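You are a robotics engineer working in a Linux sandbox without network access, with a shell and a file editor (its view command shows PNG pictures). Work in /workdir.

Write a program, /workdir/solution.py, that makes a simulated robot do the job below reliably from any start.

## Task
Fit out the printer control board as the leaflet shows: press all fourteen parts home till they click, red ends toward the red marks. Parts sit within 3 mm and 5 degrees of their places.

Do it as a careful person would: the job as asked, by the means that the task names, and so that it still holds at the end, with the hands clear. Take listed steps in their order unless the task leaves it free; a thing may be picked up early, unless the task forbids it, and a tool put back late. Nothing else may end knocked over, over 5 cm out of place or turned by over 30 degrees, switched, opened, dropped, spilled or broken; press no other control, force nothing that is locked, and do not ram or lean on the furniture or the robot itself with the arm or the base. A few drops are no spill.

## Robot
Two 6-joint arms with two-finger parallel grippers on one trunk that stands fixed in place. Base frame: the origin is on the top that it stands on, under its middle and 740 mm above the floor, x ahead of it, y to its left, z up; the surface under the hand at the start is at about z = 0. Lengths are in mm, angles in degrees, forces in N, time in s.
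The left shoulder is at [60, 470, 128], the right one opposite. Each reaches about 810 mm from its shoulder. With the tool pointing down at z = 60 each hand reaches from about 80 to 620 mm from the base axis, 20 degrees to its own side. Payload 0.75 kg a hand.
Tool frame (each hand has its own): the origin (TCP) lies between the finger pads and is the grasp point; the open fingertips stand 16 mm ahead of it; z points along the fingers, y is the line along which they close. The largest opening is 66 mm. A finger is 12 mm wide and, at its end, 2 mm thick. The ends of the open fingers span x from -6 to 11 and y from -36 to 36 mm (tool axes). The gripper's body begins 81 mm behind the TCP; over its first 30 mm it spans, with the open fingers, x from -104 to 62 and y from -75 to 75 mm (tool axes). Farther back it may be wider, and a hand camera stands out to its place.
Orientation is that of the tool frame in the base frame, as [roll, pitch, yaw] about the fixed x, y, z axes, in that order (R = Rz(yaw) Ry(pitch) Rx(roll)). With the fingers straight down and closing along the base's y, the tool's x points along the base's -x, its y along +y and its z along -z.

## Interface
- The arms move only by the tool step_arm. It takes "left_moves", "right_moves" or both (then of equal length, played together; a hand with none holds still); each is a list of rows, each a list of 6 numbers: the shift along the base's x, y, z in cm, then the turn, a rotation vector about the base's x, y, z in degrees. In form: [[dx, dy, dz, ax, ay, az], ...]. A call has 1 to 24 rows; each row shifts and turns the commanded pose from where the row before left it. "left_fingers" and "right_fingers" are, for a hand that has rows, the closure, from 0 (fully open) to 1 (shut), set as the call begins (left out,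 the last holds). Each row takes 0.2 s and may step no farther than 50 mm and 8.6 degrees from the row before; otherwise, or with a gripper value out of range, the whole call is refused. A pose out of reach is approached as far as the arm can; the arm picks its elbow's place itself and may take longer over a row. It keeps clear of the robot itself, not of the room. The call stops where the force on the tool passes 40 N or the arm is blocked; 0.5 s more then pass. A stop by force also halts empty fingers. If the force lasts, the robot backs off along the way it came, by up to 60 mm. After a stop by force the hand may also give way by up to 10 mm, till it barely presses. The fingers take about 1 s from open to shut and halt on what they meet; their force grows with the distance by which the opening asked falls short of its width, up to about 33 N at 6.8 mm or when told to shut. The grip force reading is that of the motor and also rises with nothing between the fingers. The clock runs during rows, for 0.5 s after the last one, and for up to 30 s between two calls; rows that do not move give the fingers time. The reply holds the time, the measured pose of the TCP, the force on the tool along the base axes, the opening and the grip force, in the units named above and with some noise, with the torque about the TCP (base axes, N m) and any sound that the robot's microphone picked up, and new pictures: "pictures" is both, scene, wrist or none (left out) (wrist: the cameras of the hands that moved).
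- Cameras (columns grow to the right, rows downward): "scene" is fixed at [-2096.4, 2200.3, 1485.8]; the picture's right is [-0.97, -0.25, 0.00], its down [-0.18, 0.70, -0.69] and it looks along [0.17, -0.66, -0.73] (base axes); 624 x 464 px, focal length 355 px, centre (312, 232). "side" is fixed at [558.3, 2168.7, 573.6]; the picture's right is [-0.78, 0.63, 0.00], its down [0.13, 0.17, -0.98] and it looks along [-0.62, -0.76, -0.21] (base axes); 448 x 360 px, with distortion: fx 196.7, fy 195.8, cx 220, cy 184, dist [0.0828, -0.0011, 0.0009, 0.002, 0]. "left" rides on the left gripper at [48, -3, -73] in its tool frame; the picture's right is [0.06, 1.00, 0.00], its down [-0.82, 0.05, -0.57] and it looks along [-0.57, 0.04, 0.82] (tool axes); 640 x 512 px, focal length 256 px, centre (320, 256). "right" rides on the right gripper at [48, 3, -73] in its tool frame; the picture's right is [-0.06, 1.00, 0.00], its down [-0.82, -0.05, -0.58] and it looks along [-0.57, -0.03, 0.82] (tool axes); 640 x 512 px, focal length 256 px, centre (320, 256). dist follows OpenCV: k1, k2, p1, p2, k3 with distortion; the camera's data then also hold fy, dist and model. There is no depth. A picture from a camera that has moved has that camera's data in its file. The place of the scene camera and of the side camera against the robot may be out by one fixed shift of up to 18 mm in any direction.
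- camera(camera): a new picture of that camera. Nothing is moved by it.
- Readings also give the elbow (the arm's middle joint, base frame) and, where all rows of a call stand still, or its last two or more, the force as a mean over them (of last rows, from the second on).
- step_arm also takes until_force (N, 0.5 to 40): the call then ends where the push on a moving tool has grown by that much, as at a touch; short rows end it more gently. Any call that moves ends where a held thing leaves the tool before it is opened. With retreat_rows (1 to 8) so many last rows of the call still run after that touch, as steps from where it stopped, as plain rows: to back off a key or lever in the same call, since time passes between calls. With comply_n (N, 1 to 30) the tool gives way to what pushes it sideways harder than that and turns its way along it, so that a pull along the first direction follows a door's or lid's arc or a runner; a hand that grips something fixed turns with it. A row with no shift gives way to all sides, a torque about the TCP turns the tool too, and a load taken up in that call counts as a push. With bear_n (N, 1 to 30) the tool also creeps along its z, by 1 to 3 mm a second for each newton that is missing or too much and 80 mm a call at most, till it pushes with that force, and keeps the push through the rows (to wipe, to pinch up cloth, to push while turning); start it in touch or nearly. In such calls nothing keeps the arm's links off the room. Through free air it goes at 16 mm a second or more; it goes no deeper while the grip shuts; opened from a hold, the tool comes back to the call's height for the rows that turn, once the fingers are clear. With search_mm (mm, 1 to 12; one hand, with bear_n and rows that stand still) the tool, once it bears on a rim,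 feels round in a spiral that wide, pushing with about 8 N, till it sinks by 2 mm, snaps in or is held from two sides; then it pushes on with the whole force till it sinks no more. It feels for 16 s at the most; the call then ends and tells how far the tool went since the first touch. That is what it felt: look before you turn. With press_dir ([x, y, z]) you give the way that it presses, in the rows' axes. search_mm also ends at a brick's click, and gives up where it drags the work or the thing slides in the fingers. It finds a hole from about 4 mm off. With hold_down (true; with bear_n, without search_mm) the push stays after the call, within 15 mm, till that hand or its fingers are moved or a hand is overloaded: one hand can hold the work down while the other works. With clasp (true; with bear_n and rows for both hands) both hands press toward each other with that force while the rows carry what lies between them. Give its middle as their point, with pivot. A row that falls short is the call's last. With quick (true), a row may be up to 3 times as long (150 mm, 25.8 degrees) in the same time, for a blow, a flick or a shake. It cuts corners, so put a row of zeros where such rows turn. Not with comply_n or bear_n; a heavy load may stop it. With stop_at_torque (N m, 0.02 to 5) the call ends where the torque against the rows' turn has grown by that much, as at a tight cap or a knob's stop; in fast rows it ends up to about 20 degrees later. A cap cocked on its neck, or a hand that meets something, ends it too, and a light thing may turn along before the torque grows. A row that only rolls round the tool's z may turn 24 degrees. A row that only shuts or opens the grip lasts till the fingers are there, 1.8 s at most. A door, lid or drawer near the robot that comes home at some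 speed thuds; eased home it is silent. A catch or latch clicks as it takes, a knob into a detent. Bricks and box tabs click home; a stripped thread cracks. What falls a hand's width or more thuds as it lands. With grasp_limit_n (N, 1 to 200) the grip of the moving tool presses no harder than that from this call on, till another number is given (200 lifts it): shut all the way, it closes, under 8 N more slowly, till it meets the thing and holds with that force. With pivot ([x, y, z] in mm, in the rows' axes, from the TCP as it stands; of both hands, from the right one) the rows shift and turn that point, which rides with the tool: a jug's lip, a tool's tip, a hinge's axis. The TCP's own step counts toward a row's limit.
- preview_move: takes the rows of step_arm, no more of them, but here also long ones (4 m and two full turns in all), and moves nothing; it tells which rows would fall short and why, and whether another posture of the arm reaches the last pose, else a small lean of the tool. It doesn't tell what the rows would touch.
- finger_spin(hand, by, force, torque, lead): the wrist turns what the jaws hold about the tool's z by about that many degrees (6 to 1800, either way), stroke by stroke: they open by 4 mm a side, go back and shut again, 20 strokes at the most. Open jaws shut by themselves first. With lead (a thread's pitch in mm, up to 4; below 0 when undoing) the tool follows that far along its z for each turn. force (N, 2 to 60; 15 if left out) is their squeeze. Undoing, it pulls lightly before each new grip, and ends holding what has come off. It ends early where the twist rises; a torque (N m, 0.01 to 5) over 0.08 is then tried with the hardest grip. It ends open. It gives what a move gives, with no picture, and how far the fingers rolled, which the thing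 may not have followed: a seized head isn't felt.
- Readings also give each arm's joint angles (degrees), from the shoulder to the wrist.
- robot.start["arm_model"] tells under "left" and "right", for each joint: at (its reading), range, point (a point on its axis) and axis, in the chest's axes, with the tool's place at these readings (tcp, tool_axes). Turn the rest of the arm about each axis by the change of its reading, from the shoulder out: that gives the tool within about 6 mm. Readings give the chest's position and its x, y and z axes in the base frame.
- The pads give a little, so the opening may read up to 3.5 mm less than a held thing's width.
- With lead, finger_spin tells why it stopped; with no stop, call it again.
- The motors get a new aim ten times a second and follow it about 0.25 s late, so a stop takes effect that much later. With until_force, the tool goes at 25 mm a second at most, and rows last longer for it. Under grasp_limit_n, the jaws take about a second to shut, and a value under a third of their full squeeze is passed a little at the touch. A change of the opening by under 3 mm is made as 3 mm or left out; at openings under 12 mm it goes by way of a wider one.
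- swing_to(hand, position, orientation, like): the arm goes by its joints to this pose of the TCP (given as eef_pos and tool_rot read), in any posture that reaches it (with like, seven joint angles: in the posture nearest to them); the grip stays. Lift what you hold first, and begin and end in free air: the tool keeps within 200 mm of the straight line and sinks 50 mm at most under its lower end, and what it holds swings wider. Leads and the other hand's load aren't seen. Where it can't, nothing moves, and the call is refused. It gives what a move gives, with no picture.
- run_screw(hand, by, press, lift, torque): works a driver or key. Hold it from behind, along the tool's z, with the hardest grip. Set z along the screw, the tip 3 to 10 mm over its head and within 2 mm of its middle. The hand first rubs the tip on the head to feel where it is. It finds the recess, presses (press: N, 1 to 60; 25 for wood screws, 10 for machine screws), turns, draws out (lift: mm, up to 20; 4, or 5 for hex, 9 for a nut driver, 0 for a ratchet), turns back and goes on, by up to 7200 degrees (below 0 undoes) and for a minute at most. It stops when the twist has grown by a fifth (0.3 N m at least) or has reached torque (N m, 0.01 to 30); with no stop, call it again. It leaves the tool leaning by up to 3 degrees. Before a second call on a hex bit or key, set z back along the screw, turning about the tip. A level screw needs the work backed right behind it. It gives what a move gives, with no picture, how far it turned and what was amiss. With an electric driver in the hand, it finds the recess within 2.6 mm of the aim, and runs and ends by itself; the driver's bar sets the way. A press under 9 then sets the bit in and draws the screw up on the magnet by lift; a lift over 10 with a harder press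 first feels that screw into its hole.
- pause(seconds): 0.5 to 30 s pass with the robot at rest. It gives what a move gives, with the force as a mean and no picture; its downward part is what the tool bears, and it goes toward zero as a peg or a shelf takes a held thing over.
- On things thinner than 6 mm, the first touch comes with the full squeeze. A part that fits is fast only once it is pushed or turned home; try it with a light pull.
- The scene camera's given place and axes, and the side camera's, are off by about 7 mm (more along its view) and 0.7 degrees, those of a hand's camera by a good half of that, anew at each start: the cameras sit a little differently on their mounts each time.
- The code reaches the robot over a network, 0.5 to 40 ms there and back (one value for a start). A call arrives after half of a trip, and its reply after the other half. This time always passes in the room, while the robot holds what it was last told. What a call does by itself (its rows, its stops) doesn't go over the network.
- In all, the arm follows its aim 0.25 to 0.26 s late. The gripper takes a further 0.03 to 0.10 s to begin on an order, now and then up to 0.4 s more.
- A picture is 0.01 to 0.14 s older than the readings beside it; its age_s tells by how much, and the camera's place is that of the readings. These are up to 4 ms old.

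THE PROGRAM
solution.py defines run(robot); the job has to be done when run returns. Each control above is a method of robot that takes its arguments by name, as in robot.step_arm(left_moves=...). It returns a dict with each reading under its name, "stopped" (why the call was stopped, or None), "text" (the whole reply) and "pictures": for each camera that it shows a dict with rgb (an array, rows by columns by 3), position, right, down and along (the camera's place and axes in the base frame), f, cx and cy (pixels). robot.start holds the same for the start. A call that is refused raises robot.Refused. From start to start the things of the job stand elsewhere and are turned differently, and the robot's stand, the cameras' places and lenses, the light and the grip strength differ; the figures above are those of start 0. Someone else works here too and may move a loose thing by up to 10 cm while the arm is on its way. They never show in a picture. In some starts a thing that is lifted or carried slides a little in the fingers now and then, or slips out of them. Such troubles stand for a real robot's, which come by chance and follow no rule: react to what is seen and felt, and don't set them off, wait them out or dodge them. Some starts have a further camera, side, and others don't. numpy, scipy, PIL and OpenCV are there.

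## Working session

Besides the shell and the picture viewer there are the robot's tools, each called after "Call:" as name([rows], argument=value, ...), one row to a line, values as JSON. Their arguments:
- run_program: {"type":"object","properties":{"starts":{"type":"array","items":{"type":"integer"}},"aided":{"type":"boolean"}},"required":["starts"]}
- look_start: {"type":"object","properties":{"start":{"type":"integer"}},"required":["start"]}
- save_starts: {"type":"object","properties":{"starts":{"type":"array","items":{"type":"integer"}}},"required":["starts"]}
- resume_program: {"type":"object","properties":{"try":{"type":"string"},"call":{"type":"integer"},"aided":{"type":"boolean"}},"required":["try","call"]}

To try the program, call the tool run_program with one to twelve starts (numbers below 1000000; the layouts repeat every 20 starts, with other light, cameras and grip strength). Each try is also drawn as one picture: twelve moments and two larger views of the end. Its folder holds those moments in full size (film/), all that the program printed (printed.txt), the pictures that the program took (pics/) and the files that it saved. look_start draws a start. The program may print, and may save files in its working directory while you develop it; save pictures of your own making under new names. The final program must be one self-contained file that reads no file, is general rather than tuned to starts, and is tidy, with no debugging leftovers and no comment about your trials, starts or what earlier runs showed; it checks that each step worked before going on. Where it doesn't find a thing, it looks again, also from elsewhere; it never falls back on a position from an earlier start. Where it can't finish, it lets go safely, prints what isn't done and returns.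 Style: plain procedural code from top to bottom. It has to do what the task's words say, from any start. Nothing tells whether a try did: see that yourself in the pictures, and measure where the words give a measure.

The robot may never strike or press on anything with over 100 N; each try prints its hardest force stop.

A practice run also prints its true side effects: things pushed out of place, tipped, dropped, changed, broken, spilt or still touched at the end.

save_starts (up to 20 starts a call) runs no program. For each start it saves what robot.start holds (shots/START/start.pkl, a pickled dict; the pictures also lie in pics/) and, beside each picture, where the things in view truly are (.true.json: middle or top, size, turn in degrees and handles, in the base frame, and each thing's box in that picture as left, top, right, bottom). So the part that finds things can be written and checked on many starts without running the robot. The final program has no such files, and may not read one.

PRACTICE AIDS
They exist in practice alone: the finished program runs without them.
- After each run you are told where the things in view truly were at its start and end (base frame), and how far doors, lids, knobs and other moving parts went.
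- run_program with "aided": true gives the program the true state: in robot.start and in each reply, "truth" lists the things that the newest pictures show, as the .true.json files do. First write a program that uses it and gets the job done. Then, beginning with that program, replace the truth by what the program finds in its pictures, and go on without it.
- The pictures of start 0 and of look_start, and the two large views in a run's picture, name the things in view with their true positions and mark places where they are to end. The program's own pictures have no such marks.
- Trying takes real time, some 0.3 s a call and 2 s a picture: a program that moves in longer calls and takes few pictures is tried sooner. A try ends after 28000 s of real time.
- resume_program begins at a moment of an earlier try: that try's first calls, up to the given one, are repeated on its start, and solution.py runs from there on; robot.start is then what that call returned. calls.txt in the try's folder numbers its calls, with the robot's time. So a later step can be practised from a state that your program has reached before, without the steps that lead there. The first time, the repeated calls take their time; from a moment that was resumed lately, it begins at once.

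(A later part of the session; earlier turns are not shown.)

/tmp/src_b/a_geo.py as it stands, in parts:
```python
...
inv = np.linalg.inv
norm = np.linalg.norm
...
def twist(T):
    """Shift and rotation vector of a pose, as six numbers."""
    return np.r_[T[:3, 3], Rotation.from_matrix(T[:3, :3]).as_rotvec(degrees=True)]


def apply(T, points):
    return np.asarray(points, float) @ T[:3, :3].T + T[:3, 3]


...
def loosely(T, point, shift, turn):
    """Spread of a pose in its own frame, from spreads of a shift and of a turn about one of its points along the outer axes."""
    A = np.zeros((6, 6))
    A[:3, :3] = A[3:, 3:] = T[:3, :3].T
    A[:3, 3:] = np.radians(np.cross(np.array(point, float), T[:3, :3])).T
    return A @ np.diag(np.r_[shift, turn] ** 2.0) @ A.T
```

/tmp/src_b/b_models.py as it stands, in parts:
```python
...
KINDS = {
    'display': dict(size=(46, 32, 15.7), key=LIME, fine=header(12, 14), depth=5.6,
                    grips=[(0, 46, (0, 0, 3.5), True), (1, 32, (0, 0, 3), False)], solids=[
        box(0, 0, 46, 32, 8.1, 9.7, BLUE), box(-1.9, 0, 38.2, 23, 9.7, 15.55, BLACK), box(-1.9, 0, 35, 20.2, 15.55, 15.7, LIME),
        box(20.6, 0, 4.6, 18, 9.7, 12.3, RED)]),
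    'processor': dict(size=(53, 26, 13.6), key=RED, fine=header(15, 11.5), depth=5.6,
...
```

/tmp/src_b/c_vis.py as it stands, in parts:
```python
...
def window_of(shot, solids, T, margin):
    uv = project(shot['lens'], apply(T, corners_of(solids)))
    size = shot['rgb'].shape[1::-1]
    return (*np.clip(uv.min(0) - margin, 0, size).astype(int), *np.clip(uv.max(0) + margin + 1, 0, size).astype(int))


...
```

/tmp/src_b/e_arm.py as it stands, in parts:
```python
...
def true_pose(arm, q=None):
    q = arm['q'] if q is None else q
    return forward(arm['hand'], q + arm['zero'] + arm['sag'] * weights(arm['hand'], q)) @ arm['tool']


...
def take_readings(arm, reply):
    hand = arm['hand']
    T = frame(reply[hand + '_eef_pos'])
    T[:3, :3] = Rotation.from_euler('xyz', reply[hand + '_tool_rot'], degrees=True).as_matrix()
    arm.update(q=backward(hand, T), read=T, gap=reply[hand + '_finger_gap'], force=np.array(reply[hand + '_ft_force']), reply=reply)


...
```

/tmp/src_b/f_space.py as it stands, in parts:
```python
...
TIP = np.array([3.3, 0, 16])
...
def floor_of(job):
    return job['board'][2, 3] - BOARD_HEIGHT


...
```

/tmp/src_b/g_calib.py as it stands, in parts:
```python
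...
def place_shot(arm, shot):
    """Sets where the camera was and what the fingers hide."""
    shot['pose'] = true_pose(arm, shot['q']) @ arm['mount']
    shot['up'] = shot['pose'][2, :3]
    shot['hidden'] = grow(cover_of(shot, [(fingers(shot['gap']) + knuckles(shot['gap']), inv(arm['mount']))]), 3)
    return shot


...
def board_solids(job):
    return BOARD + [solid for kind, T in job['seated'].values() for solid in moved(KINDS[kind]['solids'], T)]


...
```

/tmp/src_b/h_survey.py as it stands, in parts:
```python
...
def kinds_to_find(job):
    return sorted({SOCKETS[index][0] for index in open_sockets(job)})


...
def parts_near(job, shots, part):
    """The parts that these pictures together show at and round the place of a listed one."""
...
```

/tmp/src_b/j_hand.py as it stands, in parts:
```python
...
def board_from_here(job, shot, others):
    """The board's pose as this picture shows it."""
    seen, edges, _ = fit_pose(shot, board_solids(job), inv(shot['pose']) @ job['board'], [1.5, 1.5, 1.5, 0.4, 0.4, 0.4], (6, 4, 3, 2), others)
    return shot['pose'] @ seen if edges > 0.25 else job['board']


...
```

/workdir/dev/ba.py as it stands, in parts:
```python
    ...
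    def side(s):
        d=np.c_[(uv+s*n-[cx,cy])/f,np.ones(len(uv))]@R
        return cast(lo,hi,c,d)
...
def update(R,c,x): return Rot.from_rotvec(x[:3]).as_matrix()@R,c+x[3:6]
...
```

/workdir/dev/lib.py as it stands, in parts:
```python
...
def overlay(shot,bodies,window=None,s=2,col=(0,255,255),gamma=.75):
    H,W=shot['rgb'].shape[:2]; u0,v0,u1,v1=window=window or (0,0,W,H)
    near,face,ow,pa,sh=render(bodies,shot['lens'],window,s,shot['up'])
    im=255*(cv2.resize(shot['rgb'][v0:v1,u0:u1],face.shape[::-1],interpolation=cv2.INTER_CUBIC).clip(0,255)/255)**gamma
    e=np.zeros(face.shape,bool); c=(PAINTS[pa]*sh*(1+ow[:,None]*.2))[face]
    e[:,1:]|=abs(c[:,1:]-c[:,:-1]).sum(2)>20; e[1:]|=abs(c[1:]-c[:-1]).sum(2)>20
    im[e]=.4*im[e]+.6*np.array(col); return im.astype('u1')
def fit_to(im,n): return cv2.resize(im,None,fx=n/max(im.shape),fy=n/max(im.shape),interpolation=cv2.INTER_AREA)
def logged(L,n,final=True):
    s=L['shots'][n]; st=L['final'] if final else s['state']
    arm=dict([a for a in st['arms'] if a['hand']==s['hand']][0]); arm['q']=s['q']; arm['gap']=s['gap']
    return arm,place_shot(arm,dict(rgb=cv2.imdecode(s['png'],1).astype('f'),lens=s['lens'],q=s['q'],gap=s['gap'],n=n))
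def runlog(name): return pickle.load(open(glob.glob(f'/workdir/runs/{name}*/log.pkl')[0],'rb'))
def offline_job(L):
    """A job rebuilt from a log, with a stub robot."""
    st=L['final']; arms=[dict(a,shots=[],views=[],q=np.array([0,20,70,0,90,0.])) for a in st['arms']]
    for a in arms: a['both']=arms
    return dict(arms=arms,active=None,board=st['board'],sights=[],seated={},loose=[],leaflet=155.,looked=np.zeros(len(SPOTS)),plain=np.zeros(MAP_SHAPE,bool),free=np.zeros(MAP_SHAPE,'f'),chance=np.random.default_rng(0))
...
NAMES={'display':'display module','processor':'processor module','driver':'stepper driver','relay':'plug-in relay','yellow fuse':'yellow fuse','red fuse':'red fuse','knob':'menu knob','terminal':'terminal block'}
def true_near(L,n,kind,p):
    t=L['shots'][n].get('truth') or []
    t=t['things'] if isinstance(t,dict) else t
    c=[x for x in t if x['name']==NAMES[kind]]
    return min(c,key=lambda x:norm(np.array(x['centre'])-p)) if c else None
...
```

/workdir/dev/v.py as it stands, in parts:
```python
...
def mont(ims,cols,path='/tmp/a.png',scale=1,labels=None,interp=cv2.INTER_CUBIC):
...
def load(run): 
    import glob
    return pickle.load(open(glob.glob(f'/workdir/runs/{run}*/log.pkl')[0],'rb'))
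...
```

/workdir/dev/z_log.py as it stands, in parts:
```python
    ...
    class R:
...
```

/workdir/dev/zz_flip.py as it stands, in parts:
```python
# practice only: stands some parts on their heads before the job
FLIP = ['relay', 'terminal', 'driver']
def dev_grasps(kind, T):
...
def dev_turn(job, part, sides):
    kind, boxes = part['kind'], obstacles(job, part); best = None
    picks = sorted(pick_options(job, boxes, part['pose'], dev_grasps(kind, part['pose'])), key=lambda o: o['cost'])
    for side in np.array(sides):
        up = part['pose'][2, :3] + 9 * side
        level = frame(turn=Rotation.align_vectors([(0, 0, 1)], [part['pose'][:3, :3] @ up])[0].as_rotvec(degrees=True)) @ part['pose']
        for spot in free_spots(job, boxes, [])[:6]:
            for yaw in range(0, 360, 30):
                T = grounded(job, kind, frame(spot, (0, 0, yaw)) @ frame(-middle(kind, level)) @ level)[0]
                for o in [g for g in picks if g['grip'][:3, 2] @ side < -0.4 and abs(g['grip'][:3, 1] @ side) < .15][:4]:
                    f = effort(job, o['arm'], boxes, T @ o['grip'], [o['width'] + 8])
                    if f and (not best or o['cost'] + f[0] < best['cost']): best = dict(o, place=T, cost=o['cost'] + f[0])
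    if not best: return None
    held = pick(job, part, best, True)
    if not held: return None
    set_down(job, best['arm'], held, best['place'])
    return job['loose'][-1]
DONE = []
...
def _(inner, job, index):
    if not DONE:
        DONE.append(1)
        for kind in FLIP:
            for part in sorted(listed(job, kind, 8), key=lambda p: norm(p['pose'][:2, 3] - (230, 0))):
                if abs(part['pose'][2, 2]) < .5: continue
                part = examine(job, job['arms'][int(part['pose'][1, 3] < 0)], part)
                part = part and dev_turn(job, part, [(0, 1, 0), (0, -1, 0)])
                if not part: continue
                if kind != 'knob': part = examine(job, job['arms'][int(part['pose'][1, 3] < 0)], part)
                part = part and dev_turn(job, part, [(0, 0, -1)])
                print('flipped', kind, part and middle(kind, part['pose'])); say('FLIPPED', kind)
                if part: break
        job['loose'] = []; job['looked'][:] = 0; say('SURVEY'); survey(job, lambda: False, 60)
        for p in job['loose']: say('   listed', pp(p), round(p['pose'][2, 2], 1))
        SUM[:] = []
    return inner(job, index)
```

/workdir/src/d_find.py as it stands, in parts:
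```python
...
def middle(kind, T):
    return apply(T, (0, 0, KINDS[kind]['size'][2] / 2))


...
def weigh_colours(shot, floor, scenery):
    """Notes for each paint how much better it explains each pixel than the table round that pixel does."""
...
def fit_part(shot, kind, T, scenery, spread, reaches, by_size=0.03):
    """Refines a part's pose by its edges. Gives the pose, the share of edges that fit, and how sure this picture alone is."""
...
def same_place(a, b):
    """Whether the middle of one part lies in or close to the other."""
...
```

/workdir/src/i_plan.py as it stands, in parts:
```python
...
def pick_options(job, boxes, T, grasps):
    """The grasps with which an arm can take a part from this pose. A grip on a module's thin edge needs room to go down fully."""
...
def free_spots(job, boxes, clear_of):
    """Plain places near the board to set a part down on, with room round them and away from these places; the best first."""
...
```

View /tmp/a.png

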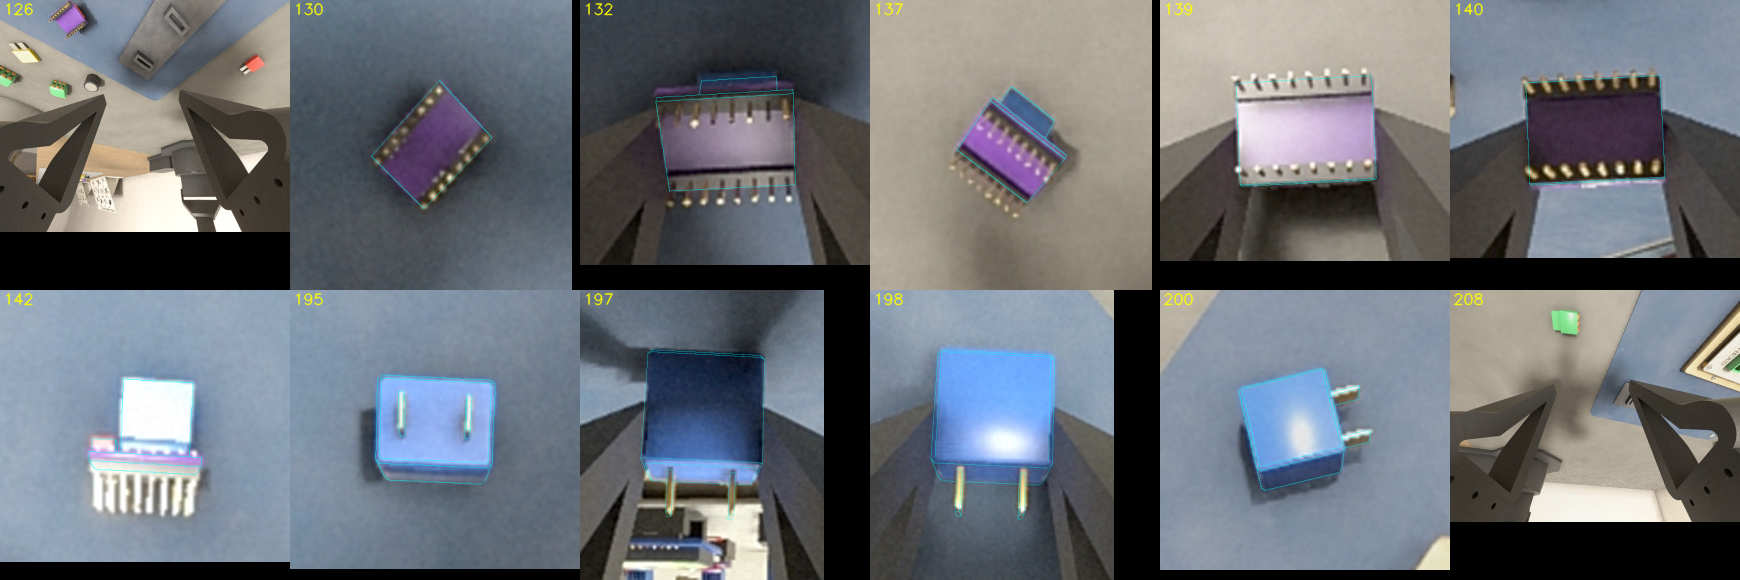

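```bash
cd /workdir && cat > dev/t_head.py <<'E'
from lib import *
import os
def job_at(L,n):
    job=offline_job(L); st=L['shots'][n]['state']; job.update(board=st['board'],seated=st['seated'],loose=st['loose'],dismissed=[]); return job
def shot_at(L,job,n):
    arm,s=logged(L,n,False); return weigh_colours(s,floor_of(job)+1,[(board_solids(job),inv(s['pose'])@job['board'])])
ALL=[]
_wd=without_doubles
def without_doubles(found): ALL[:]=found; return _wd(found)
if __name__=='__main__':
  for name in sys.argv[1:]:
    L=runlog(name)
    for s in L['shots']:
        f=s.get('found')
        if not f or f['kind'] not in ('relay','terminal','driver') or L['shots'][s['n']-1]['hand']!=s['hand']: continue
        n=s['n']; job=job_at(L,n); p=middle(f['kind'],f['pose']); t=true_near(L,n,f['kind'],p)
        if not t or norm(np.array(t['centre'])-p)>15: continue
        kinds=[k for k in kinds_to_find(job) if k==f['kind'] or (k,f['kind'])==('relay','driver')]
        globals()['kinds_to_find'],keep=(lambda j:kinds),kinds_to_find
        prior=min([o for o in job['loose'] if o['kind']==f['kind']] or [f],key=lambda o:norm(middle(o['kind'],o['pose'])-p))
        found=parts_near(job,[shot_at(L,job,k) for k in (n-1,n)],prior)
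        globals()['kinds_to_find']=keep
        here=[o for o in ALL if same_place(o,f)]
        h=max([o['weight'] for o in here if o['pose'][2,2]<-.5],default=0); o=max([o['weight'] for o in here if o['pose'][2,2]>-.5],default=0)
        print(name,n,f['kind'],t['tilt'],'head %.2f other %.2f'%(h,o),'margin %.2f'%((o-h) if t['tilt']<150 else (h-o)),'extra',sum(x['pose'][2,2]<-.5 and not same_place(x,f) for x in found),flush=True)
E
R=($(ls -d runs/0{25,27,29,30,31,32,34}_* | xargs -n1 basename)); echo ${#R[@]}; 
A=(); B=(); for i in "${!R[@]}"; do if (( i%2 )); then A+=(${R[$i]}); else B+=(${R[$i]}); fi; done
(timeout 560 ./py dev/t_head.py "${A[@]}" > /tmp/h1.txt 2>&1 &  timeout 560 ./py dev/t_head.py "${B[@]}" > /tmp/h2.txt 2>&1; wait); cat /tmp/h1.txt /tmp/h2.txt | wc -l; cat /tmp/h1.txt /tmp/h2.txt | sort -k10 -n | head -24; cat /tmp/h1.txt /tmp/h2.txt | awk '$12>0' | wc -l;  cat /tmp/h1.txt /tmp/h2.txt | awk '$4>150'
```

```text
34
374
025_start78 104 terminal 90 head 0.00 other 0.00 margin 0.00 extra 0
025_start78 109 terminal 0 head 0.00 other 0.00 margin 0.00 extra 0
025_start78 41 driver 0 head 0.00 other 0.00 margin 0.00 extra 0
025_start78 46 driver 0 head 0.00 other 0.00 margin 0.00 extra 0
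025_start78 51 driver 0 head 0.00 other 0.00 margin 0.00 extra 0
025_start78 56 driver 0 head 0.00 other 0.00 margin 0.00 extra 0
025_start78 82 relay 0 head 0.00 other 0.00 margin 0.00 extra 0
025_start78 88 relay 0 head 0.00 other 0.00 margin 0.00 extra 0
025_start78 99 terminal 90 head 0.00 other 0.00 margin 0.00 extra 0
025_start79 108 terminal 0 head 0.00 other 0.00 margin 0.00 extra 0
025_start79 113 terminal 0 head 0.00 other 0.00 margin 0.00 extra 0
025_start79 118 terminal 0 head 0.00 other 0.00 margin 0.00 extra 0
025_start79 47 driver 0 head 0.00 other 0.00 margin 0.00 extra 0
025_start79 52 driver 0 head 0.00 other 0.00 margin 0.00 extra 0
025_start79 57 driver 0 head 0.00 other 0.00 margin 0.00 extra 0
025_start79 63 driver 0 head 0.00 other 0.00 margin 0.00 extra 0
025_start79 88 relay 0 head 0.00 other 0.00 margin 0.00 extra 0
025_start79 93 relay 90 head 0.00 other 0.00 margin 0.00 extra 0
025_start79 98 relay 90 head 0.00 other 0.00 margin 0.00 extra 0
025_start80 105 terminal 0 head 0.00 other 0.00 margin 0.00 extra 0
025_start80 110 terminal 0 head 0.00 other 0.00 margin 0.00 extra 0
025_start80 115 terminal 90 head 0.00 other 0.00 margin 0.00 extra 0
025_start80 40 driver 0 head 0.00 other 0.00 margin 0.00 extra 0
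025_start80 45 driver 0 head 0.00 other 0.00 margin 0.00 extra 0
0
034_start12 130 driver 180 head 0.00 other 0.00 margin 0.00 extra 0
034_start12 137 driver 180 head 0.00 other 0.00 margin 0.00 extra 0
034_start12 195 relay 180 head 0.00 other 0.00 margin 0.00 extra 0
```

```bash
cd /workdir && python3 - <<'E'
s=open('dev/t_head.py').read()
s=s.replace("import os\n","import os,lib\n").replace("def without_doubles(found): ALL[:]=found; return _wd(found)","def _spy(found): ALL[:]=found; return _wd(found)\nlib.without_doubles=_spy")
s=s.replace("globals()['kinds_to_find'],keep=(lambda j:kinds),kinds_to_find","lib.kinds_to_find=lambda j:kinds").replace("globals()['kinds_to_find']=keep","lib.kinds_to_find=kinds_to_find")
open('dev/t_head.py','w').write(s)
E
cat > /tmp/two.sh <<'E'
#!/bin/bash
# two.sh script runs...
cd /workdir; S=$1; shift; R=("$@"); A=(); B=(); for i in "${!R[@]}"; do if (( i%2 )); then A+=(${R[$i]}); else B+=(${R[$i]}); fi; done
timeout 565 ./py $S "${A[@]}" > /tmp/h1.txt 2>&1 &  timeout 565 ./py $S "${B[@]}" > /tmp/h2.txt 2>&1; wait; cat /tmp/h1.txt /tmp/h2.txt > /tmp/h.txt; wc -l < /tmp/h.txt
E
chmod +x /tmp/two.sh; /tmp/two.sh dev/t_head.py $(ls -d runs/0{25,27,29,30,31,32,34}_* | xargs -n1 basename); sort -k10 -n /tmp/h.txt | head -20; awk '$12>0' /tmp/h.txt | wc -l; awk '$4>150' /tmp/h.txt
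```

```text
374
032_start161 151 terminal 0 head 7.96 other 8.17 margin 0.21 extra 0
034_start12 195 relay 180 head 8.41 other 8.15 margin 0.26 extra 0
030_start168 83 relay 90 head 8.72 other 9.07 margin 0.35 extra 0
029_start128 84 relay 90 head 8.78 other 9.21 margin 0.43 extra 0
029_start140 110 terminal 90 head 8.64 other 9.07 margin 0.43 extra 0
025_start88 83 relay 90 head 8.82 other 9.27 margin 0.45 extra 0
027_start93 110 terminal 0 head 8.29 other 8.75 margin 0.46 extra 0
029_start140 120 terminal 0 head 8.22 other 8.71 margin 0.48 extra 0
031_start163 107 terminal 0 head 8.14 other 8.63 margin 0.49 extra 0
034_start12 112 driver 0 head 7.84 other 8.39 margin 0.56 extra 0
027_start92 104 terminal 0 head 8.12 other 8.71 margin 0.59 extra 0
029_start141 97 terminal 90 head 8.08 other 8.68 margin 0.60 extra 0
030_start168 103 terminal 0 head 8.17 other 8.84 margin 0.67 extra 0
031_start162 103 terminal 0 head 8.06 other 8.73 margin 0.67 extra 0
025_start83 81 relay 0 head 8.70 other 9.40 margin 0.70 extra 0
025_start83 97 terminal 0 head 7.68 other 8.38 margin 0.70 extra 0
027_start91 105 terminal 0 head 7.83 other 8.53 margin 0.70 extra 0
032_start181 110 terminal 0 head 8.07 other 8.76 margin 0.70 extra 0
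025_start84 104 terminal 0 head 7.79 other 8.50 margin 0.71 extra 0
029_start128 104 terminal 0 head 8.00 other 8.70 margin 0.71 extra 0
0
034_start12 130 driver 180 head 8.01 other 0.00 margin 8.01 extra 0
034_start12 137 driver 180 head 8.04 other 0.00 margin 8.04 extra 0
034_start12 195 relay 180 head 8.41 other 8.15 margin 0.26 extra 0
```

```bash
cd /workdir && python3 - <<'E'
s=open('dev/zz_flip.py').read()
s=s.replace("FLIP = ['relay', 'terminal', 'driver']","FLIP = ['terminal', 'terminal', 'relay', 'driver']")
s=s.replace("for spot in free_spots(job, boxes, [])[:6]:","for spot in free_spots(job, boxes, [])[:12]:")
s=s.replace("""                for o in [g for g in picks""","""                if not side[2] and not [o for o in pick_options(job, boxes, T, later) if o['cost'] < 2.5]: continue
                for o in [g for g in picks""")
s=s.replace("""        for spot in free_spots""","""        later = [g for g in dev_grasps(kind, level) if g['grip'][2, 2] > 0.55]
        for spot in free_spots""")
s=s.replace("if abs(part['pose'][2, 2]) < .5: continue","if part['pose'][2, 2] < .5 or any(norm(middle(kind, part['pose']) - q) < 30 for q in DONE[1:]): continue")
s=s.replace("                if part: break","                if part: DONE.append(middle(kind, part['pose'])); break")
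open('dev/zz_flip.py','w').write(s)
E
./mk dev/z_log.py dev/zz_flip.py
```

```text
1901 solution.py
```

Call:
run_program(starts=[32,47,58], aided=true)

```text
start 32: the program ran to its end; ended at 2279 s after 682 calls; force stops 1, the hardest at 40 N; side effects: none; picture: runs/035_start32/film.png
truly, at the start (base frame, mm): stepper driver middle [354.0, -75.0, 14.0], turned 90.0 degrees; stepper driver middle [301.0, 192.0, 14.0], turned 7.0 degrees; stepper driver middle [259.0, 297.0, 14.0], turned 61.0 degrees; stepper driver middle [461.0, 179.0, 14.0], turned 117.0 degrees; red fuse middle [306.0, -237.0, 3.0], turned 96.0 degrees; plug-in relay middle [256.0, -68.0, 17.0], turned -156.0 degrees; plug-in relay middle [378.0, 185.0, 17.0], turned -96.0 degrees; terminal block middle [213.0, -215.0, 12.0], turned 14.0 degrees; leaflet middle [605.0, 10.0, 133.0], turned -91.0 degrees; scrap tray middle [350.0, 383.0, 13.0], turned -90.0 degrees
truly, at the end (base frame, mm): stepper driver middle [379.0, 85.0, 34.0], turned -90.0 degrees; stepper driver middle [379.0, 46.0, 34.0], turned -90.0 degrees; stepper driver middle [379.0, 122.0, 34.0], turned -90.0 degrees; stepper driver middle [379.0, 9.0, 34.0], turned -90.0 degrees; red fuse middle [341.0, 127.0, 31.0], turned -91.0 degrees; plug-in relay middle [303.0, 89.0, 37.0], turned 90.0 degrees; yellow fuse middle [307.0, 127.0, 31.0], turned -90.0 degrees; plug-in relay middle [335.0, 90.0, 37.0], turned -90.0 degrees; terminal block middle [309.0, -37.0, 33.0], turned 90.0 degrees; terminal block middle [347.0, -36.0, 33.0], turned -91.0 degrees; terminal block middle [385.0, -36.0, 33.0], turned 89.0 degrees; processor module middle [343.0, 21.0, 29.0], turned -90.0 degrees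; display module middle [303.0, 40.0, 30.0], turned -90.0 degrees; menu knob middle [303.0, -4.0, 37.0], turned -47.0 degrees; leaflet middle [605.0, 10.0, 133.0], turned -91.0 degrees; scrap tray middle [350.0, 383.0, 13.0], turned -90.0 degrees
flipped terminal None
flipped terminal None
flipped terminal [210.   60.   14.4]
flipped relay [225.  120.   17.2]
flipped driver None
flipped driver [135.   30.   11.4]
All fourteen parts clicked home and show in their sockets.
|0 noclick |4 stage |5 stage stage stage |6 stage straight |7 stage straight |8 straight |9 stage straight |10 gone |11 stage
cpu 345 pics 215 seated 14

start 47: the program ran to its end; ended at 2169 s after 659 calls; force stops 0; side effects: none; picture: runs/035_start47/film.png
truly, at the start (base frame, mm): stepper driver middle [330.0, 320.0, 14.0], turned -46.0 degrees; stepper driver middle [255.0, 205.0, 14.0], turned -168.0 degrees; stepper driver middle [181.0, 95.0, 13.0], turned -59.0 degrees; stepper driver middle [472.0, 262.0, 14.0], turned 5.0 degrees; red fuse middle [266.0, -150.0, 4.0], turned -108.0 degrees; plug-in relay middle [437.0, 191.0, 17.0], turned 36.0 degrees; yellow fuse middle [356.0, -146.0, 4.0], turned 53.0 degrees; plug-in relay middle [343.0, 224.0, 17.0], turned 79.0 degrees; terminal block middle [468.0, 99.0, 14.0], turned -142.0 degrees; terminal block middle [403.0, 249.0, 14.0], turned 111.0 degrees; processor module middle [163.0, 200.0, 7.0], turned 56.0 degrees; display module middle [468.0, 25.0, 10.0], turned -65.0 degrees; scrap tray middle [350.0, 433.0, 13.0], turned -90.0 degrees; leaflet middle [616.0, 112.0, 133.0], turned -90.0 degrees; new gear middle [215.0, 503.0, 9.0], turned -90.0 degrees
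truly, at the end (base frame, mm): stepper driver middle [379.0, 97.0, 34.0], turned -90.0 degrees; stepper driver middle [379.0, 59.0, 34.0], turned -90.0 degrees; stepper driver middle [379.0, 135.0, 34.0], turned -90.0 degrees; stepper driver middle [379.0, 173.0, 34.0], turned -90.0 degrees; red fuse middle [341.0, 177.0, 31.0], turned -90.0 degrees; plug-in relay middle [335.0, 140.0, 37.0], turned -90.0 degrees; yellow fuse middle [307.0, 178.0, 31.0], turned -90.0 degrees; plug-in relay middle [303.0, 139.0, 37.0], turned 90.0 degrees; terminal block middle [385.0, 14.0, 33.0], turned -91.0 degrees; terminal block middle [309.0, 14.0, 33.0], turned 90.0 degrees; terminal block middle [347.0, 14.0, 33.0], turned -91.0 degrees; processor module middle [343.0, 72.0, 28.0], turned -90.0 degrees; display module middle [303.0, 90.0, 30.0], turned -89.0 degrees; menu knob middle [303.0, 46.0, 37.0], turned -76.0 degrees; leaflet middle [616.0, 112.0, 133.0], turned -90.0 degrees
flipped terminal [150.  -60.   12.2]
flipped terminal [225.   45.   14.2]
flipped relay [105.  60.  15.]
flipped driver None
flipped driver [  90.  -105.    11.2]
All fourteen parts clicked home and show in their sockets.
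|2 unfit noclick |3 stage |5 stage slid2 stage |6 unfit stage straight |7 unfit stage unfit straight |8 stage |9 straight |11 stage |12 unfit stage
cpu 321 pics 208 seated 14

start 58: the program ran to its end; ended at 2246 s after 645 calls; force stops 1, the hardest at 40 N; side effects: none; picture: runs/035_start58/film.png
truly, at the start (base frame, mm): stepper driver middle [298.0, 220.0, 14.0], turned 107.0 degrees; stepper driver middle [381.0, 201.0, 14.0], turned 66.0 degrees; stepper driver middle [383.0, 35.0, 14.0], turned -6.0 degrees; yellow fuse middle [422.0, -51.0, 5.0], turned -159.0 degrees; plug-in relay middle [403.0, 108.0, 17.0], turned -32.0 degrees; leaflet middle [569.0, -2.0, 133.0], turned -90.0 degrees; scrap tray middle [300.0, 333.0, 13.0], turned -90.0 degrees; worn gear middle [355.0, 487.0, 9.0], turned -90.0 degrees
truly, at the end (base frame, mm): stepper driver middle [329.0, -42.0, 34.0], turned -90.0 degrees; stepper driver middle [329.0, 73.0, 34.0], turned -90.0 degrees; stepper driver middle [329.0, -3.0, 34.0], turned -90.0 degrees; stepper driver middle [329.0, 34.0, 34.0], turned -90.0 degrees; red fuse middle [291.0, 78.0, 31.0], turned -92.0 degrees; plug-in relay middle [285.0, 40.0, 37.0], turned 90.0 degrees; yellow fuse middle [257.0, 78.0, 31.0], turned -94.0 degrees; plug-in relay middle [253.0, 40.0, 37.0], turned 90.0 degrees; terminal block middle [259.0, -87.0, 33.0], turned 90.0 degrees; terminal block middle [335.0, -86.0, 33.0], turned 90.0 degrees; terminal block middle [297.0, -87.0, 33.0], turned 90.0 degrees; processor module middle [293.0, -28.0, 29.0], turned -91.0 degrees; display module middle [253.0, -10.0, 29.0], turned -90.0 degrees; menu knob middle [253.0, -55.0, 37.0], turned 91.0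 degrees; leaflet middle [569.0, -2.0, 133.0], turned -90.0 degrees; scrap tray middle [300.0, 333.0, 13.0], turned -90.0 degrees
flipped terminal [225.  165.   13.9]
flipped relay [ 90.  -30.   14.6]
flipped driver None
flipped driver None
All fourteen parts clicked home and show in their sockets.
|4 nopick nopick nopick nopick nopick nopick nopick nopick nopick nopick nopick stage stage |5 stage |6 stage |7 stage |8 stage |9 straight |11 stage noclick
cpu 366 pics 214 seated 14
```

```bash
cd /workdir && grep -E "FLIPPED|listed driver" runs/035_start58/trace.txt | cut -c1-120; sed -n '/==== 4/,/==== 5/p' runs/035_start58/trace.txt | cut -c1-150 | head -24; sed -n '/==== 6/,/==== 8/p' runs/035_start58/trace.txt | cut -c1-170; grep -h "force" runs/035_start{32,58}/trace.txt | cut -c1-200
```

```text
[92/36] FLIPPED terminal
[124/46] FLIPPED relay
[141/53] FLIPPED driver
[163/62] FLIPPED driver
[181/71]    listed driver [379.9 198.4  11.5] t11.5 1.0
[181/71]    listed driver L [178.4 -77.3   7.2] t8.7 -0.2
[181/71]    listed driver L [177.6  32.8   9.8] t6.4 -0.2
[181/71]    listed driver [381.4  33.7  11.7] t10.6 1.0
[244/93] ==== 4 driver
[250/95] examine right driver L [178.4 -77.3   7.2] t8.7 -> driver L [178.  -76.8   8.5] t8.7
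[250/95] pick left w 12.7 gap 27.7 tilt 0 cost 6.6 [ 75.  180.    6.2] tip [-1.7 -0.  16. ]
[259/96]  NOPICK [27.8, 19.7, 27.8, 27.8]
[261/98] examine left driver L [178.  -76.8   8.5] t8.7 -> driver L [177.9 -76.5   9. ] t9.0
[261/98] pick right w 12.7 gap 27.7 tilt 0 cost 6.4 [165.  -15.    8.2] tip [-1.7 -0.  16. ]
[270/99]  NOPICK [28.1, 19.7, 27.5, 27.5]
[272/101] examine right driver L [177.9 -76.5   9. ] t9.0 -> driver L [176.7 -76.3   8.8] t9.2
[272/101] pick right w 12.7 gap 27.7 tilt 8 cost 6.5 [165.  -15.    8.2] tip [-1.7 -0.  16.7]
[278/102]  NOPICK [27.5, 19.7, 27.8, 27.8]
[280/104] examine right driver L [176.7 -76.3   8.8] t9.2 -> driver L [175.7 -75.    8.5] t9.2
[280/104] pick left w 12.7 gap 27.7 tilt 0 cost 6.5 [165.  -15.    8.2] tip [-1.7  0.  16. ]
[290/105]  NOPICK [27.8, 19.7, 27.8, 27.8]
[295/107] examine right driver L [175.7 -75.    8.5] t9.2 -> driver L [174.6 -74.7   9.1] t9.2
[295/107] pick right w 12.7 gap 27.7 tilt 8 cost 6.6 [165.  -15.    8.2] tip [-1.7  0.  16.7]
[302/108]  NOPICK [27.8, 18.9, 27.8, 27.8]
[304/110] examine right driver L [174.6 -74.7   9.1] t9.2 -> driver L [175.1 -74.6   8.7] t9.6
[304/110] pick left w 12.7 gap 27.7 tilt 0 cost 6.9 [165.  -15.    8.2] tip [-1.7  0.  16. ]
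[311/111]  NOPICK [27.8, 19.7, 27.8, 27.8]
[315/113] examine right driver L [175.1 -74.6   8.7] t9.6 -> driver L [173.9 -73.5   8.6] t9.6
[315/113] pick right w 12.7 gap 27.7 tilt 8 cost 6.6 [ 165.  -120.     8.2] tip [-1.7 -0.  16.7]
[320/114]  NOPICK [27.8, 18.9, 27.8, 27.8]
[322/116] examine right driver L [173.9 -73.5   8.6] t9.6 -> driver L [172.5 -71.2   8.5] t9.6
[322/116] pick right w 12.7 gap 27.7 tilt 8 cost 6.7 [ 180.  -120.     8.2] tip [-1.7  0.  16.7]
[435/151] ==== 6 red fuse
[440/153] examine left red fuse L [125.3 -64.1   2.3] t12.4 -> red fuse L [125.7 -64.    1.2] t12.4
[440/153] pick left w 19 gap 34 tilt 0 cost 7.1 [180.  150.    3.7] tip [ 0.  -2.8 13.6]
[446/155]   held fit 0.69 [] [ 0.1 -0.2 -0.1]   tip [-0.  -1.6 14.2] gap 17.8
[448/156]   held fit 0.80 match 0.86  [ 0.1 -0.2 -0.1]   tip [-0.  -1.8 14.2] gap 17.8
[455/158] examine left red fuse L [180.  150.    3.7] t20.0 -> red fuse L [179.4 150.    4.2] t13.2
[455/158] pick left w 19 gap 34 tilt 50 cost 3.9 home tip [ 0.   1.1 13.5]
[461/160]   held fit 0.46 [] [-0.7 -0.3 -0. ]   tip [ 0.   1.1 13.1] gap 17.8
[463/161]   held fit 0.75 match 0.72 turn 2 0.74 [-0.3 -0.   0. ]   tip [ 0.1  0.9 13.3] gap 17.8
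[469/161]   press True 2 [-0.5  0.5  5.8 -0.2  0.2  0.3] [ 0.1  0.4 -0.4 -0.5 -1.3  0.3] 17.8 [0.5 0.4 1.8]
[471/161] ==== 7 yellow fuse
[476/163] examine right yellow fuse L [420.2 -52.8   3. ] t11.0 -> yellow fuse L [419.2 -52.4   3.9] t13.0
[476/163] pick right w 19 gap 34 tilt 0 cost 7.3 [ 165.  -105.     3.7] tip [-0.  -2.8 13.5]
[482/165]   held fit 0.64 [] [-0.3 -0.3 -0. ]   tip [-0.1 -3.1 13.4] gap 17.8
[484/166]   held fit 0.71 match 0.40  [ 0.1 -0.4 -0. ]   tip [-0.  -3.5 13.6] gap 17.8
[492/168] examine left yellow fuse L [ 165.  -105.     3.7] t20.0 -> yellow fuse L [ 165.9 -104.5    3.9] t11.6
[492/168] pick left w 19 gap 34 tilt 53 cost 4.4 home tip [ 0.   1.2 13.5]
[497/170]   held fit 0.73 [] [-0.2 -0.  -0. ]   tip [ 0.   2.4 12.4] gap 17.8
[499/171]   held fit 0.80 match 0.63 turn 4 0.65 [ 0.2  0.1 -0. ]   tip [ 0.1  2.6 12.4] gap 17.8
[509/171]   press True 2 [-0.1  0.2  6.8 -0.2  0.2  0.3] [-0.4 -0.5  0.5 -1.3 -0.3 -0.9] 17.8 [ 9.6 -9.   4.4]
[511/171] ==== 8 relay
[242/92]     [] stopped in row 6 (right hand): the force on the tool passed its limit at 40 N (the readings are from after the stop); the commanded pose is now the measured one
[605/202]     [] stopped in row 6 (left hand): the force on the tool passed its limit at 40 N (the readings are from after the stop); the commanded pose is now the measured one
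```

```bash
cd /workdir && cat > /tmp/v1.py <<'E'
from lib import *
L=runlog('035_start58'); ims=[]; ns=[94,95,96,97,98,99,100,101,169,170,171,172]
for n in ns:
    arm,s=logged(L,n,False); r=L['shots'][n]
    if n<150:
        f=L['shots'][95 if n<97 else 98 if n<100 else 101]['found']; b=(KINDS['driver']['solids'],inv(s['pose'])@f['pose']); print(n,twist(f['pose']),true_near(L,n,'driver',middle('driver',f['pose'])))
    else:
        h=L['shots'][171 if n>170 else 170]['held']; b=(KINDS['yellow fuse']['solids'],inv(arm['mount'])@h['pose']); t=true_near(L,n,'yellow fuse',apply(true_pose(arm),TIP)); print(n,twist(true_pose(arm)@h['pose']),t and (t['centre'],t['tilt'],t['yaw']))
    ims.append(fit_to(overlay(s,[b],window_of(s,*b,22),4),290))
mont(ims,6,labels=ns)
E
./py /tmp/v1.py | cut -c1-260
```

```text
94 [186.35 -69.3   10.81  95.05 -42.25 -34.45] None
95 [186.35 -69.3   10.81  95.05 -42.25 -34.45] None
96 [186.35 -69.3   10.81  95.05 -42.25 -34.45] None
97 [186.49 -69.23  11.25  93.86 -43.78 -35.49] None
98 [186.49 -69.23  11.25  93.86 -43.78 -35.49] None
99 [186.49 -69.23  11.25  93.86 -43.78 -35.49] None
100 [185.05 -68.78  10.98  94.62 -42.   -34.45] None
101 [185.05 -68.78  10.98  94.62 -42.   -34.45] None
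169 [ 163.29 -111.65   16.26   19.37  116.45  117.74] None
170 [ 164.74 -114.82    4.76   19.38  116.99  117.24] None
171 [253.41  75.33  37.18  -0.16  -0.01 -89.78] None
172 [105.36 -12.58  53.7   11.27 -43.44 -89.2 ] None
```

View /tmp/a.png

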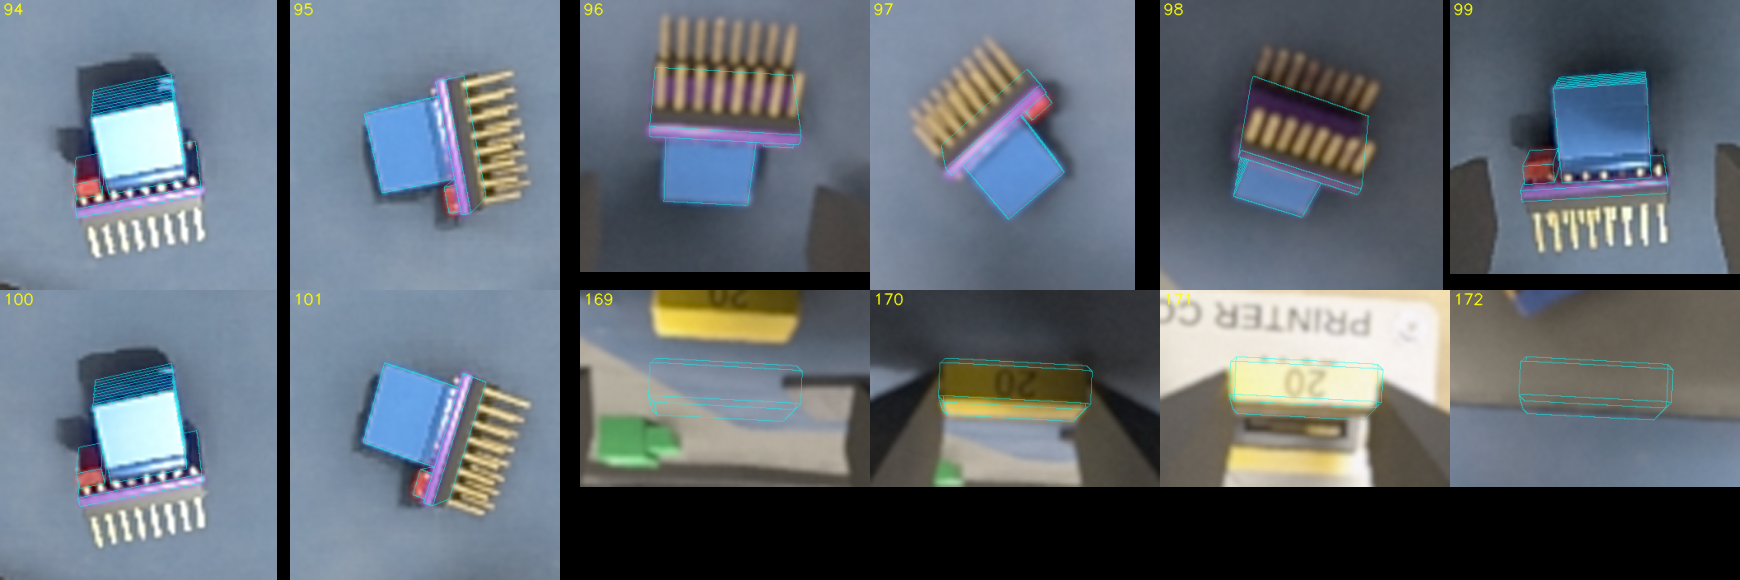

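```bash
cd /workdir && cat dev/t_margin.py; cat > /tmp/v2.py <<'E'
from lib import *
import os,collections
H=collections.defaultdict(collections.Counter)
for d in sorted(glob.glob('runs/0[123]*/log.pkl')):
    name=d.split('/')[1]
    if int(name[:3])<16: continue
    L=pickle.load(open(d,'rb')); last={}
    for s in L['shots']:
        t=s.get('truth') or []
        t=t['things'] if isinstance(t,dict) else t
        for x in t:
            if x['name'] in NAMES.values() and 'centre' in x and 27<x['centre'][2]<38.5 and 'held' not in s and x['name']!='menu knob':
                last[x['name'].split()[-1],tuple(np.round(np.array(x['centre'][:2])/12))]=x
    for (k,_),x in last.items():
        e=abs((x['yaw']+45)%90-45); g='new' if int(name[:3])>=29 else 'old'
        H[k,g,'yaw'][int(round(e))]+=1; H[k,g,'tilt'][int(x['tilt'])]+=1
for k in sorted(H): print(k,sorted(H[k].items()))
E
./py /tmp/v2.py
```

```text
from lib import *
import collections
st=collections.defaultdict(list)
for name in sys.argv[1:]:
    L=runlog(name); B=L['final']['board']
    leaf=[(n,t['centre']) for n,s in enumerate(L['shots']) for t in ((s['truth']['things'] if isinstance(s['truth'],dict) else s['truth']) or []) if t['name']=='leaflet' and abs(t['centre'][1]-B[1,3])<150]
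    for (n0,a),(n1,b) in zip(leaf,leaf[1:]):
        if norm(np.array(a)-b)>1.5: print(name,'leaflet',n0,n1,a,b)
    for i,(kind,home) in sorted(L['final']['seated'].items()):
        p=middle(kind,B@home); seq=[]
        for n,s in enumerate(L['shots']):
            t=true_near(L,n,kind,p)
            if t and norm(np.array(t['centre'])-p)<5:
                yaw=0 if kind=='knob' else (t['yaw']+90+180)%360-180 if kind in('display','processor','driver') else (t['yaw']+90+90)%180-90
                seq.append((n,round(yaw),t['tilt']))
        if seq:
            st[kind].append(np.hypot(*seq[-1][1:]))
            if np.hypot(*seq[-1][1:])>2.9: print(name,i,kind,[b for a,b in zip([(0,99,99)]+seq,seq) if a[1:]!=b[1:]])
for k,v in st.items(): print(k,len(v),np.bincount(np.round(v).astype(int)))
('block', 'new', 'tilt') [(0, 63)]
('block', 'new', 'yaw') [(0, 52), (1, 11)]
('block', 'old', 'tilt') [(0, 153)]
('block', 'old', 'yaw') [(0, 137), (1, 13), (2, 3)]
('driver', 'new', 'tilt') [(0, 84)]
('driver', 'new', 'yaw') [(0, 81), (1, 3)]
('driver', 'old', 'tilt') [(0, 302)]
('driver', 'old', 'yaw') [(0, 276), (1, 26)]
('fuse', 'new', 'tilt') [(0, 12), (1, 25), (2, 4)]
('fuse', 'new', 'yaw') [(0, 24), (1, 14), (2, 2), (4, 1)]
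('fuse', 'old', 'tilt') [(0, 68), (1, 62), (2, 10), (3, 9), (4, 1)]
('fuse', 'old', 'yaw') [(0, 54), (1, 68), (2, 23), (3, 5)]
('module', 'new', 'tilt') [(0, 8), (1, 27), (2, 5), (3, 2)]
('module', 'new', 'yaw') [(0, 38), (1, 4)]
('module', 'old', 'tilt') [(0, 18), (1, 113), (2, 19), (3, 2)]
('module', 'old', 'yaw') [(0, 141), (1, 11)]
('relay', 'new', 'tilt') [(0, 14), (1, 24), (2, 4)]
('relay', 'new', 'yaw') [(0, 39), (1, 3)]
('relay', 'old', 'tilt') [(0, 66), (1, 46), (2, 22), (3, 12), (4, 6)]
('relay', 'old', 'yaw') [(0, 104), (1, 41), (2, 7)]
```

```bash
cd /workdir && cat > dev/t_after.py <<'E'
from lib import *
import os,re
def after_shots(name):
    L=runlog(name); plays={p['call']:p for p in L['plays']}; index=None
    for line in open(f'runs/{name}/trace.txt'):
        m=re.match(r'\[(\d+)/(\d+)\] ==== (\d+)',line)
        if m: index=int(m[3])
        m=re.match(r'\[(\d+)/(\d+)\]   press True',line)
        if not m or index not in L['final']['seated'] or int(m[2])+1>=len(L['shots']): continue
        call,n=int(m[1]),int(m[2]); s=L['shots'][n]
        c=next((c for c in range(call+1,call+12) if os.path.exists(f'runs/{name}/pics/{c:03d}_{s["hand"]}.png')),None)
        if not c: continue
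        st=s['state']; arm=dict([a for a in st['arms'] if a['hand']==s['hand']][0]); take_readings(arm,plays[c]['reply'])
        shot=place_shot(arm,dict(rgb=cv2.imread(f'runs/{name}/pics/{c:03d}_{s["hand"]}.png')[...,::-1].astype('f'),lens=s['lens'],q=arm['q'],gap=arm['gap']))
        job=offline_job(L); job.update(board=st['board'],seated=dict(st['seated'])); kind,home=L['final']['seated'][index]
        p=middle(kind,job['board']@home); t=next((t for k in range(len(L['shots'])-1,n,-1) for t in [true_near(L,k,kind,p)] if t and norm(np.array(t['centre'])-p)<9),None)
        if t: yield job,arm,shot,kind,home,t,c
if __name__=='__main__':
  for name in sys.argv[1:]:
    for job,arm,shot,kind,home,t,c in after_shots(name):
        if kind not in ('relay','red fuse','yellow fuse'): continue
        C=inv(shot['pose']); board=board_from_here(job,shot,[(KINDS[kind]['solids'],C@job['board']@home)]); place=board@home
        T,edges,doubt=fit_part(shot,kind,place,[(board_solids(job),C@board)],loosely(place,(0,0,4),(.4,.4,.4),(2,2,3)),(3,2,2))
        off=twist(inv(place)@T); e=(t['yaw']+45)%90-45
        print(name,c,kind.split()[-1],'%.0f %.1f err %.1f edges %.2f sd %.1f tilt %d %.1f'%(e,off[5],abs(off[5]-e),edges,np.sqrt(doubt[5,5]-1.44),t['tilt'],norm(off[3:5])),flush=True)
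E
/tmp/two.sh dev/t_after.py $(ls -d runs/0{25,26,27,29,30,31,32,34,35}_* | xargs -n1 basename); sort -k7 -n -r /tmp/h.txt | head -14; echo; awk '$4>1.5||$4<-1.5' /tmp/h.txt; awk '{s[$3]+=$7*$7;n[$3]++}END{for(k in s)print k,n[k],sqrt(s[k]/n[k])}' /tmp/h.txt
```

```text
107
035_start58 510 fuse -4 -1.0 err 3.0 edges 0.15 sd 6.7 tilt 1 2.8
027_start91 254 relay 0 2.6 err 2.6 edges 0.31 sd 5.9 tilt 1 2.4
025_start86 230 relay 1 3.5 err 2.5 edges 0.13 sd 4.4 tilt 1 1.5
035_start58 471 fuse -2 0.4 err 2.4 edges 0.37 sd 2.6 tilt 0 1.6
029_start140 265 fuse 2 -0.0 err 2.0 edges 0.00 sd 30.0 tilt 0 0.0
026_start89 228 fuse -2 0.0 err 2.0 edges 0.00 sd 30.0 tilt 1 0.0
026_start89 200 fuse 2 -0.0 err 2.0 edges 0.00 sd 30.0 tilt 2 0.0
025_start83 229 fuse -2 -0.0 err 2.0 edges 0.00 sd 29.7 tilt 0 0.0
029_start146 196 fuse 1 -0.9 err 1.9 edges 0.17 sd 9.5 tilt 1 0.4
025_start80 204 fuse 2 0.2 err 1.8 edges 0.12 sd 14.6 tilt 1 0.1
025_start82 260 relay 0 -1.5 err 1.5 edges 0.11 sd 5.3 tilt 0 1.0
027_start91 235 relay 0 1.4 err 1.4 edges 0.04 sd 5.7 tilt 0 1.4
027_start90 270 relay 0 -1.4 err 1.4 edges 0.17 sd 2.1 tilt 2 2.5
025_start85 188 fuse -1 0.4 err 1.4 edges 0.21 sd 4.1 tilt 0 0.4

025_start83 229 fuse -2 -0.0 err 2.0 edges 0.00 sd 29.7 tilt 0 0.0
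029_start140 265 fuse 2 -0.0 err 2.0 edges 0.00 sd 30.0 tilt 0 0.0
035_start58 471 fuse -2 0.4 err 2.4 edges 0.37 sd 2.6 tilt 0 1.6
035_start58 510 fuse -4 -1.0 err 3.0 edges 0.15 sd 6.7 tilt 1 2.8
025_start80 204 fuse 2 0.2 err 1.8 edges 0.12 sd 14.6 tilt 1 0.1
026_start89 200 fuse 2 -0.0 err 2.0 edges 0.00 sd 30.0 tilt 2 0.0
026_start89 228 fuse -2 0.0 err 2.0 edges 0.00 sd 30.0 tilt 1 0.0
Traceback (most recent call last):
  File "/workdir/dev/t_after.py", line 20, in <module>
    for job,arm,shot,kind,home,t,c in after_shots(name):
                                      ~~~~~~~~~~~^^^^^^
  File "/workdir/dev/t_after.py", line 13, in after_shots
    st=s['state']; arm=dict([a for a in st['arms'] if a['hand']==s['hand']][0]); take_readings(arm,plays[c]['reply'])
                                                                                                   ~~~~~^^^
KeyError: 337
 3 0
line 2 0
recent 1 0
relay 46 0.782971
for 1 0
in 1 0
fuse 53 1.05803
```

```bash
cd /workdir && sed -i 's/        if not c: continue/        if c not in plays: continue/' dev/t_after.py && cat > /tmp/v3.py <<'E'
from t_after import *
ims=[];labels=[]
for name in ('035_start58','029_start140','026_start89'):
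    for job,arm,shot,kind,home,t,c in after_shots(name):
        if kind not in ('relay','red fuse','yellow fuse'): continue
        C=inv(shot['pose']); board=board_from_here(job,shot,[(KINDS[kind]['solids'],C@job['board']@home)]); b=(KINDS[kind]['solids'],C@board@home)
        ims.append(fit_to(overlay(shot,[b],window_of(shot,*b,30),4),290)); labels.append(f"{c} {t['yaw']}")
mont(ims,6,labels=labels)
E
./py /tmp/v3.py
```

```text
(no output)
```

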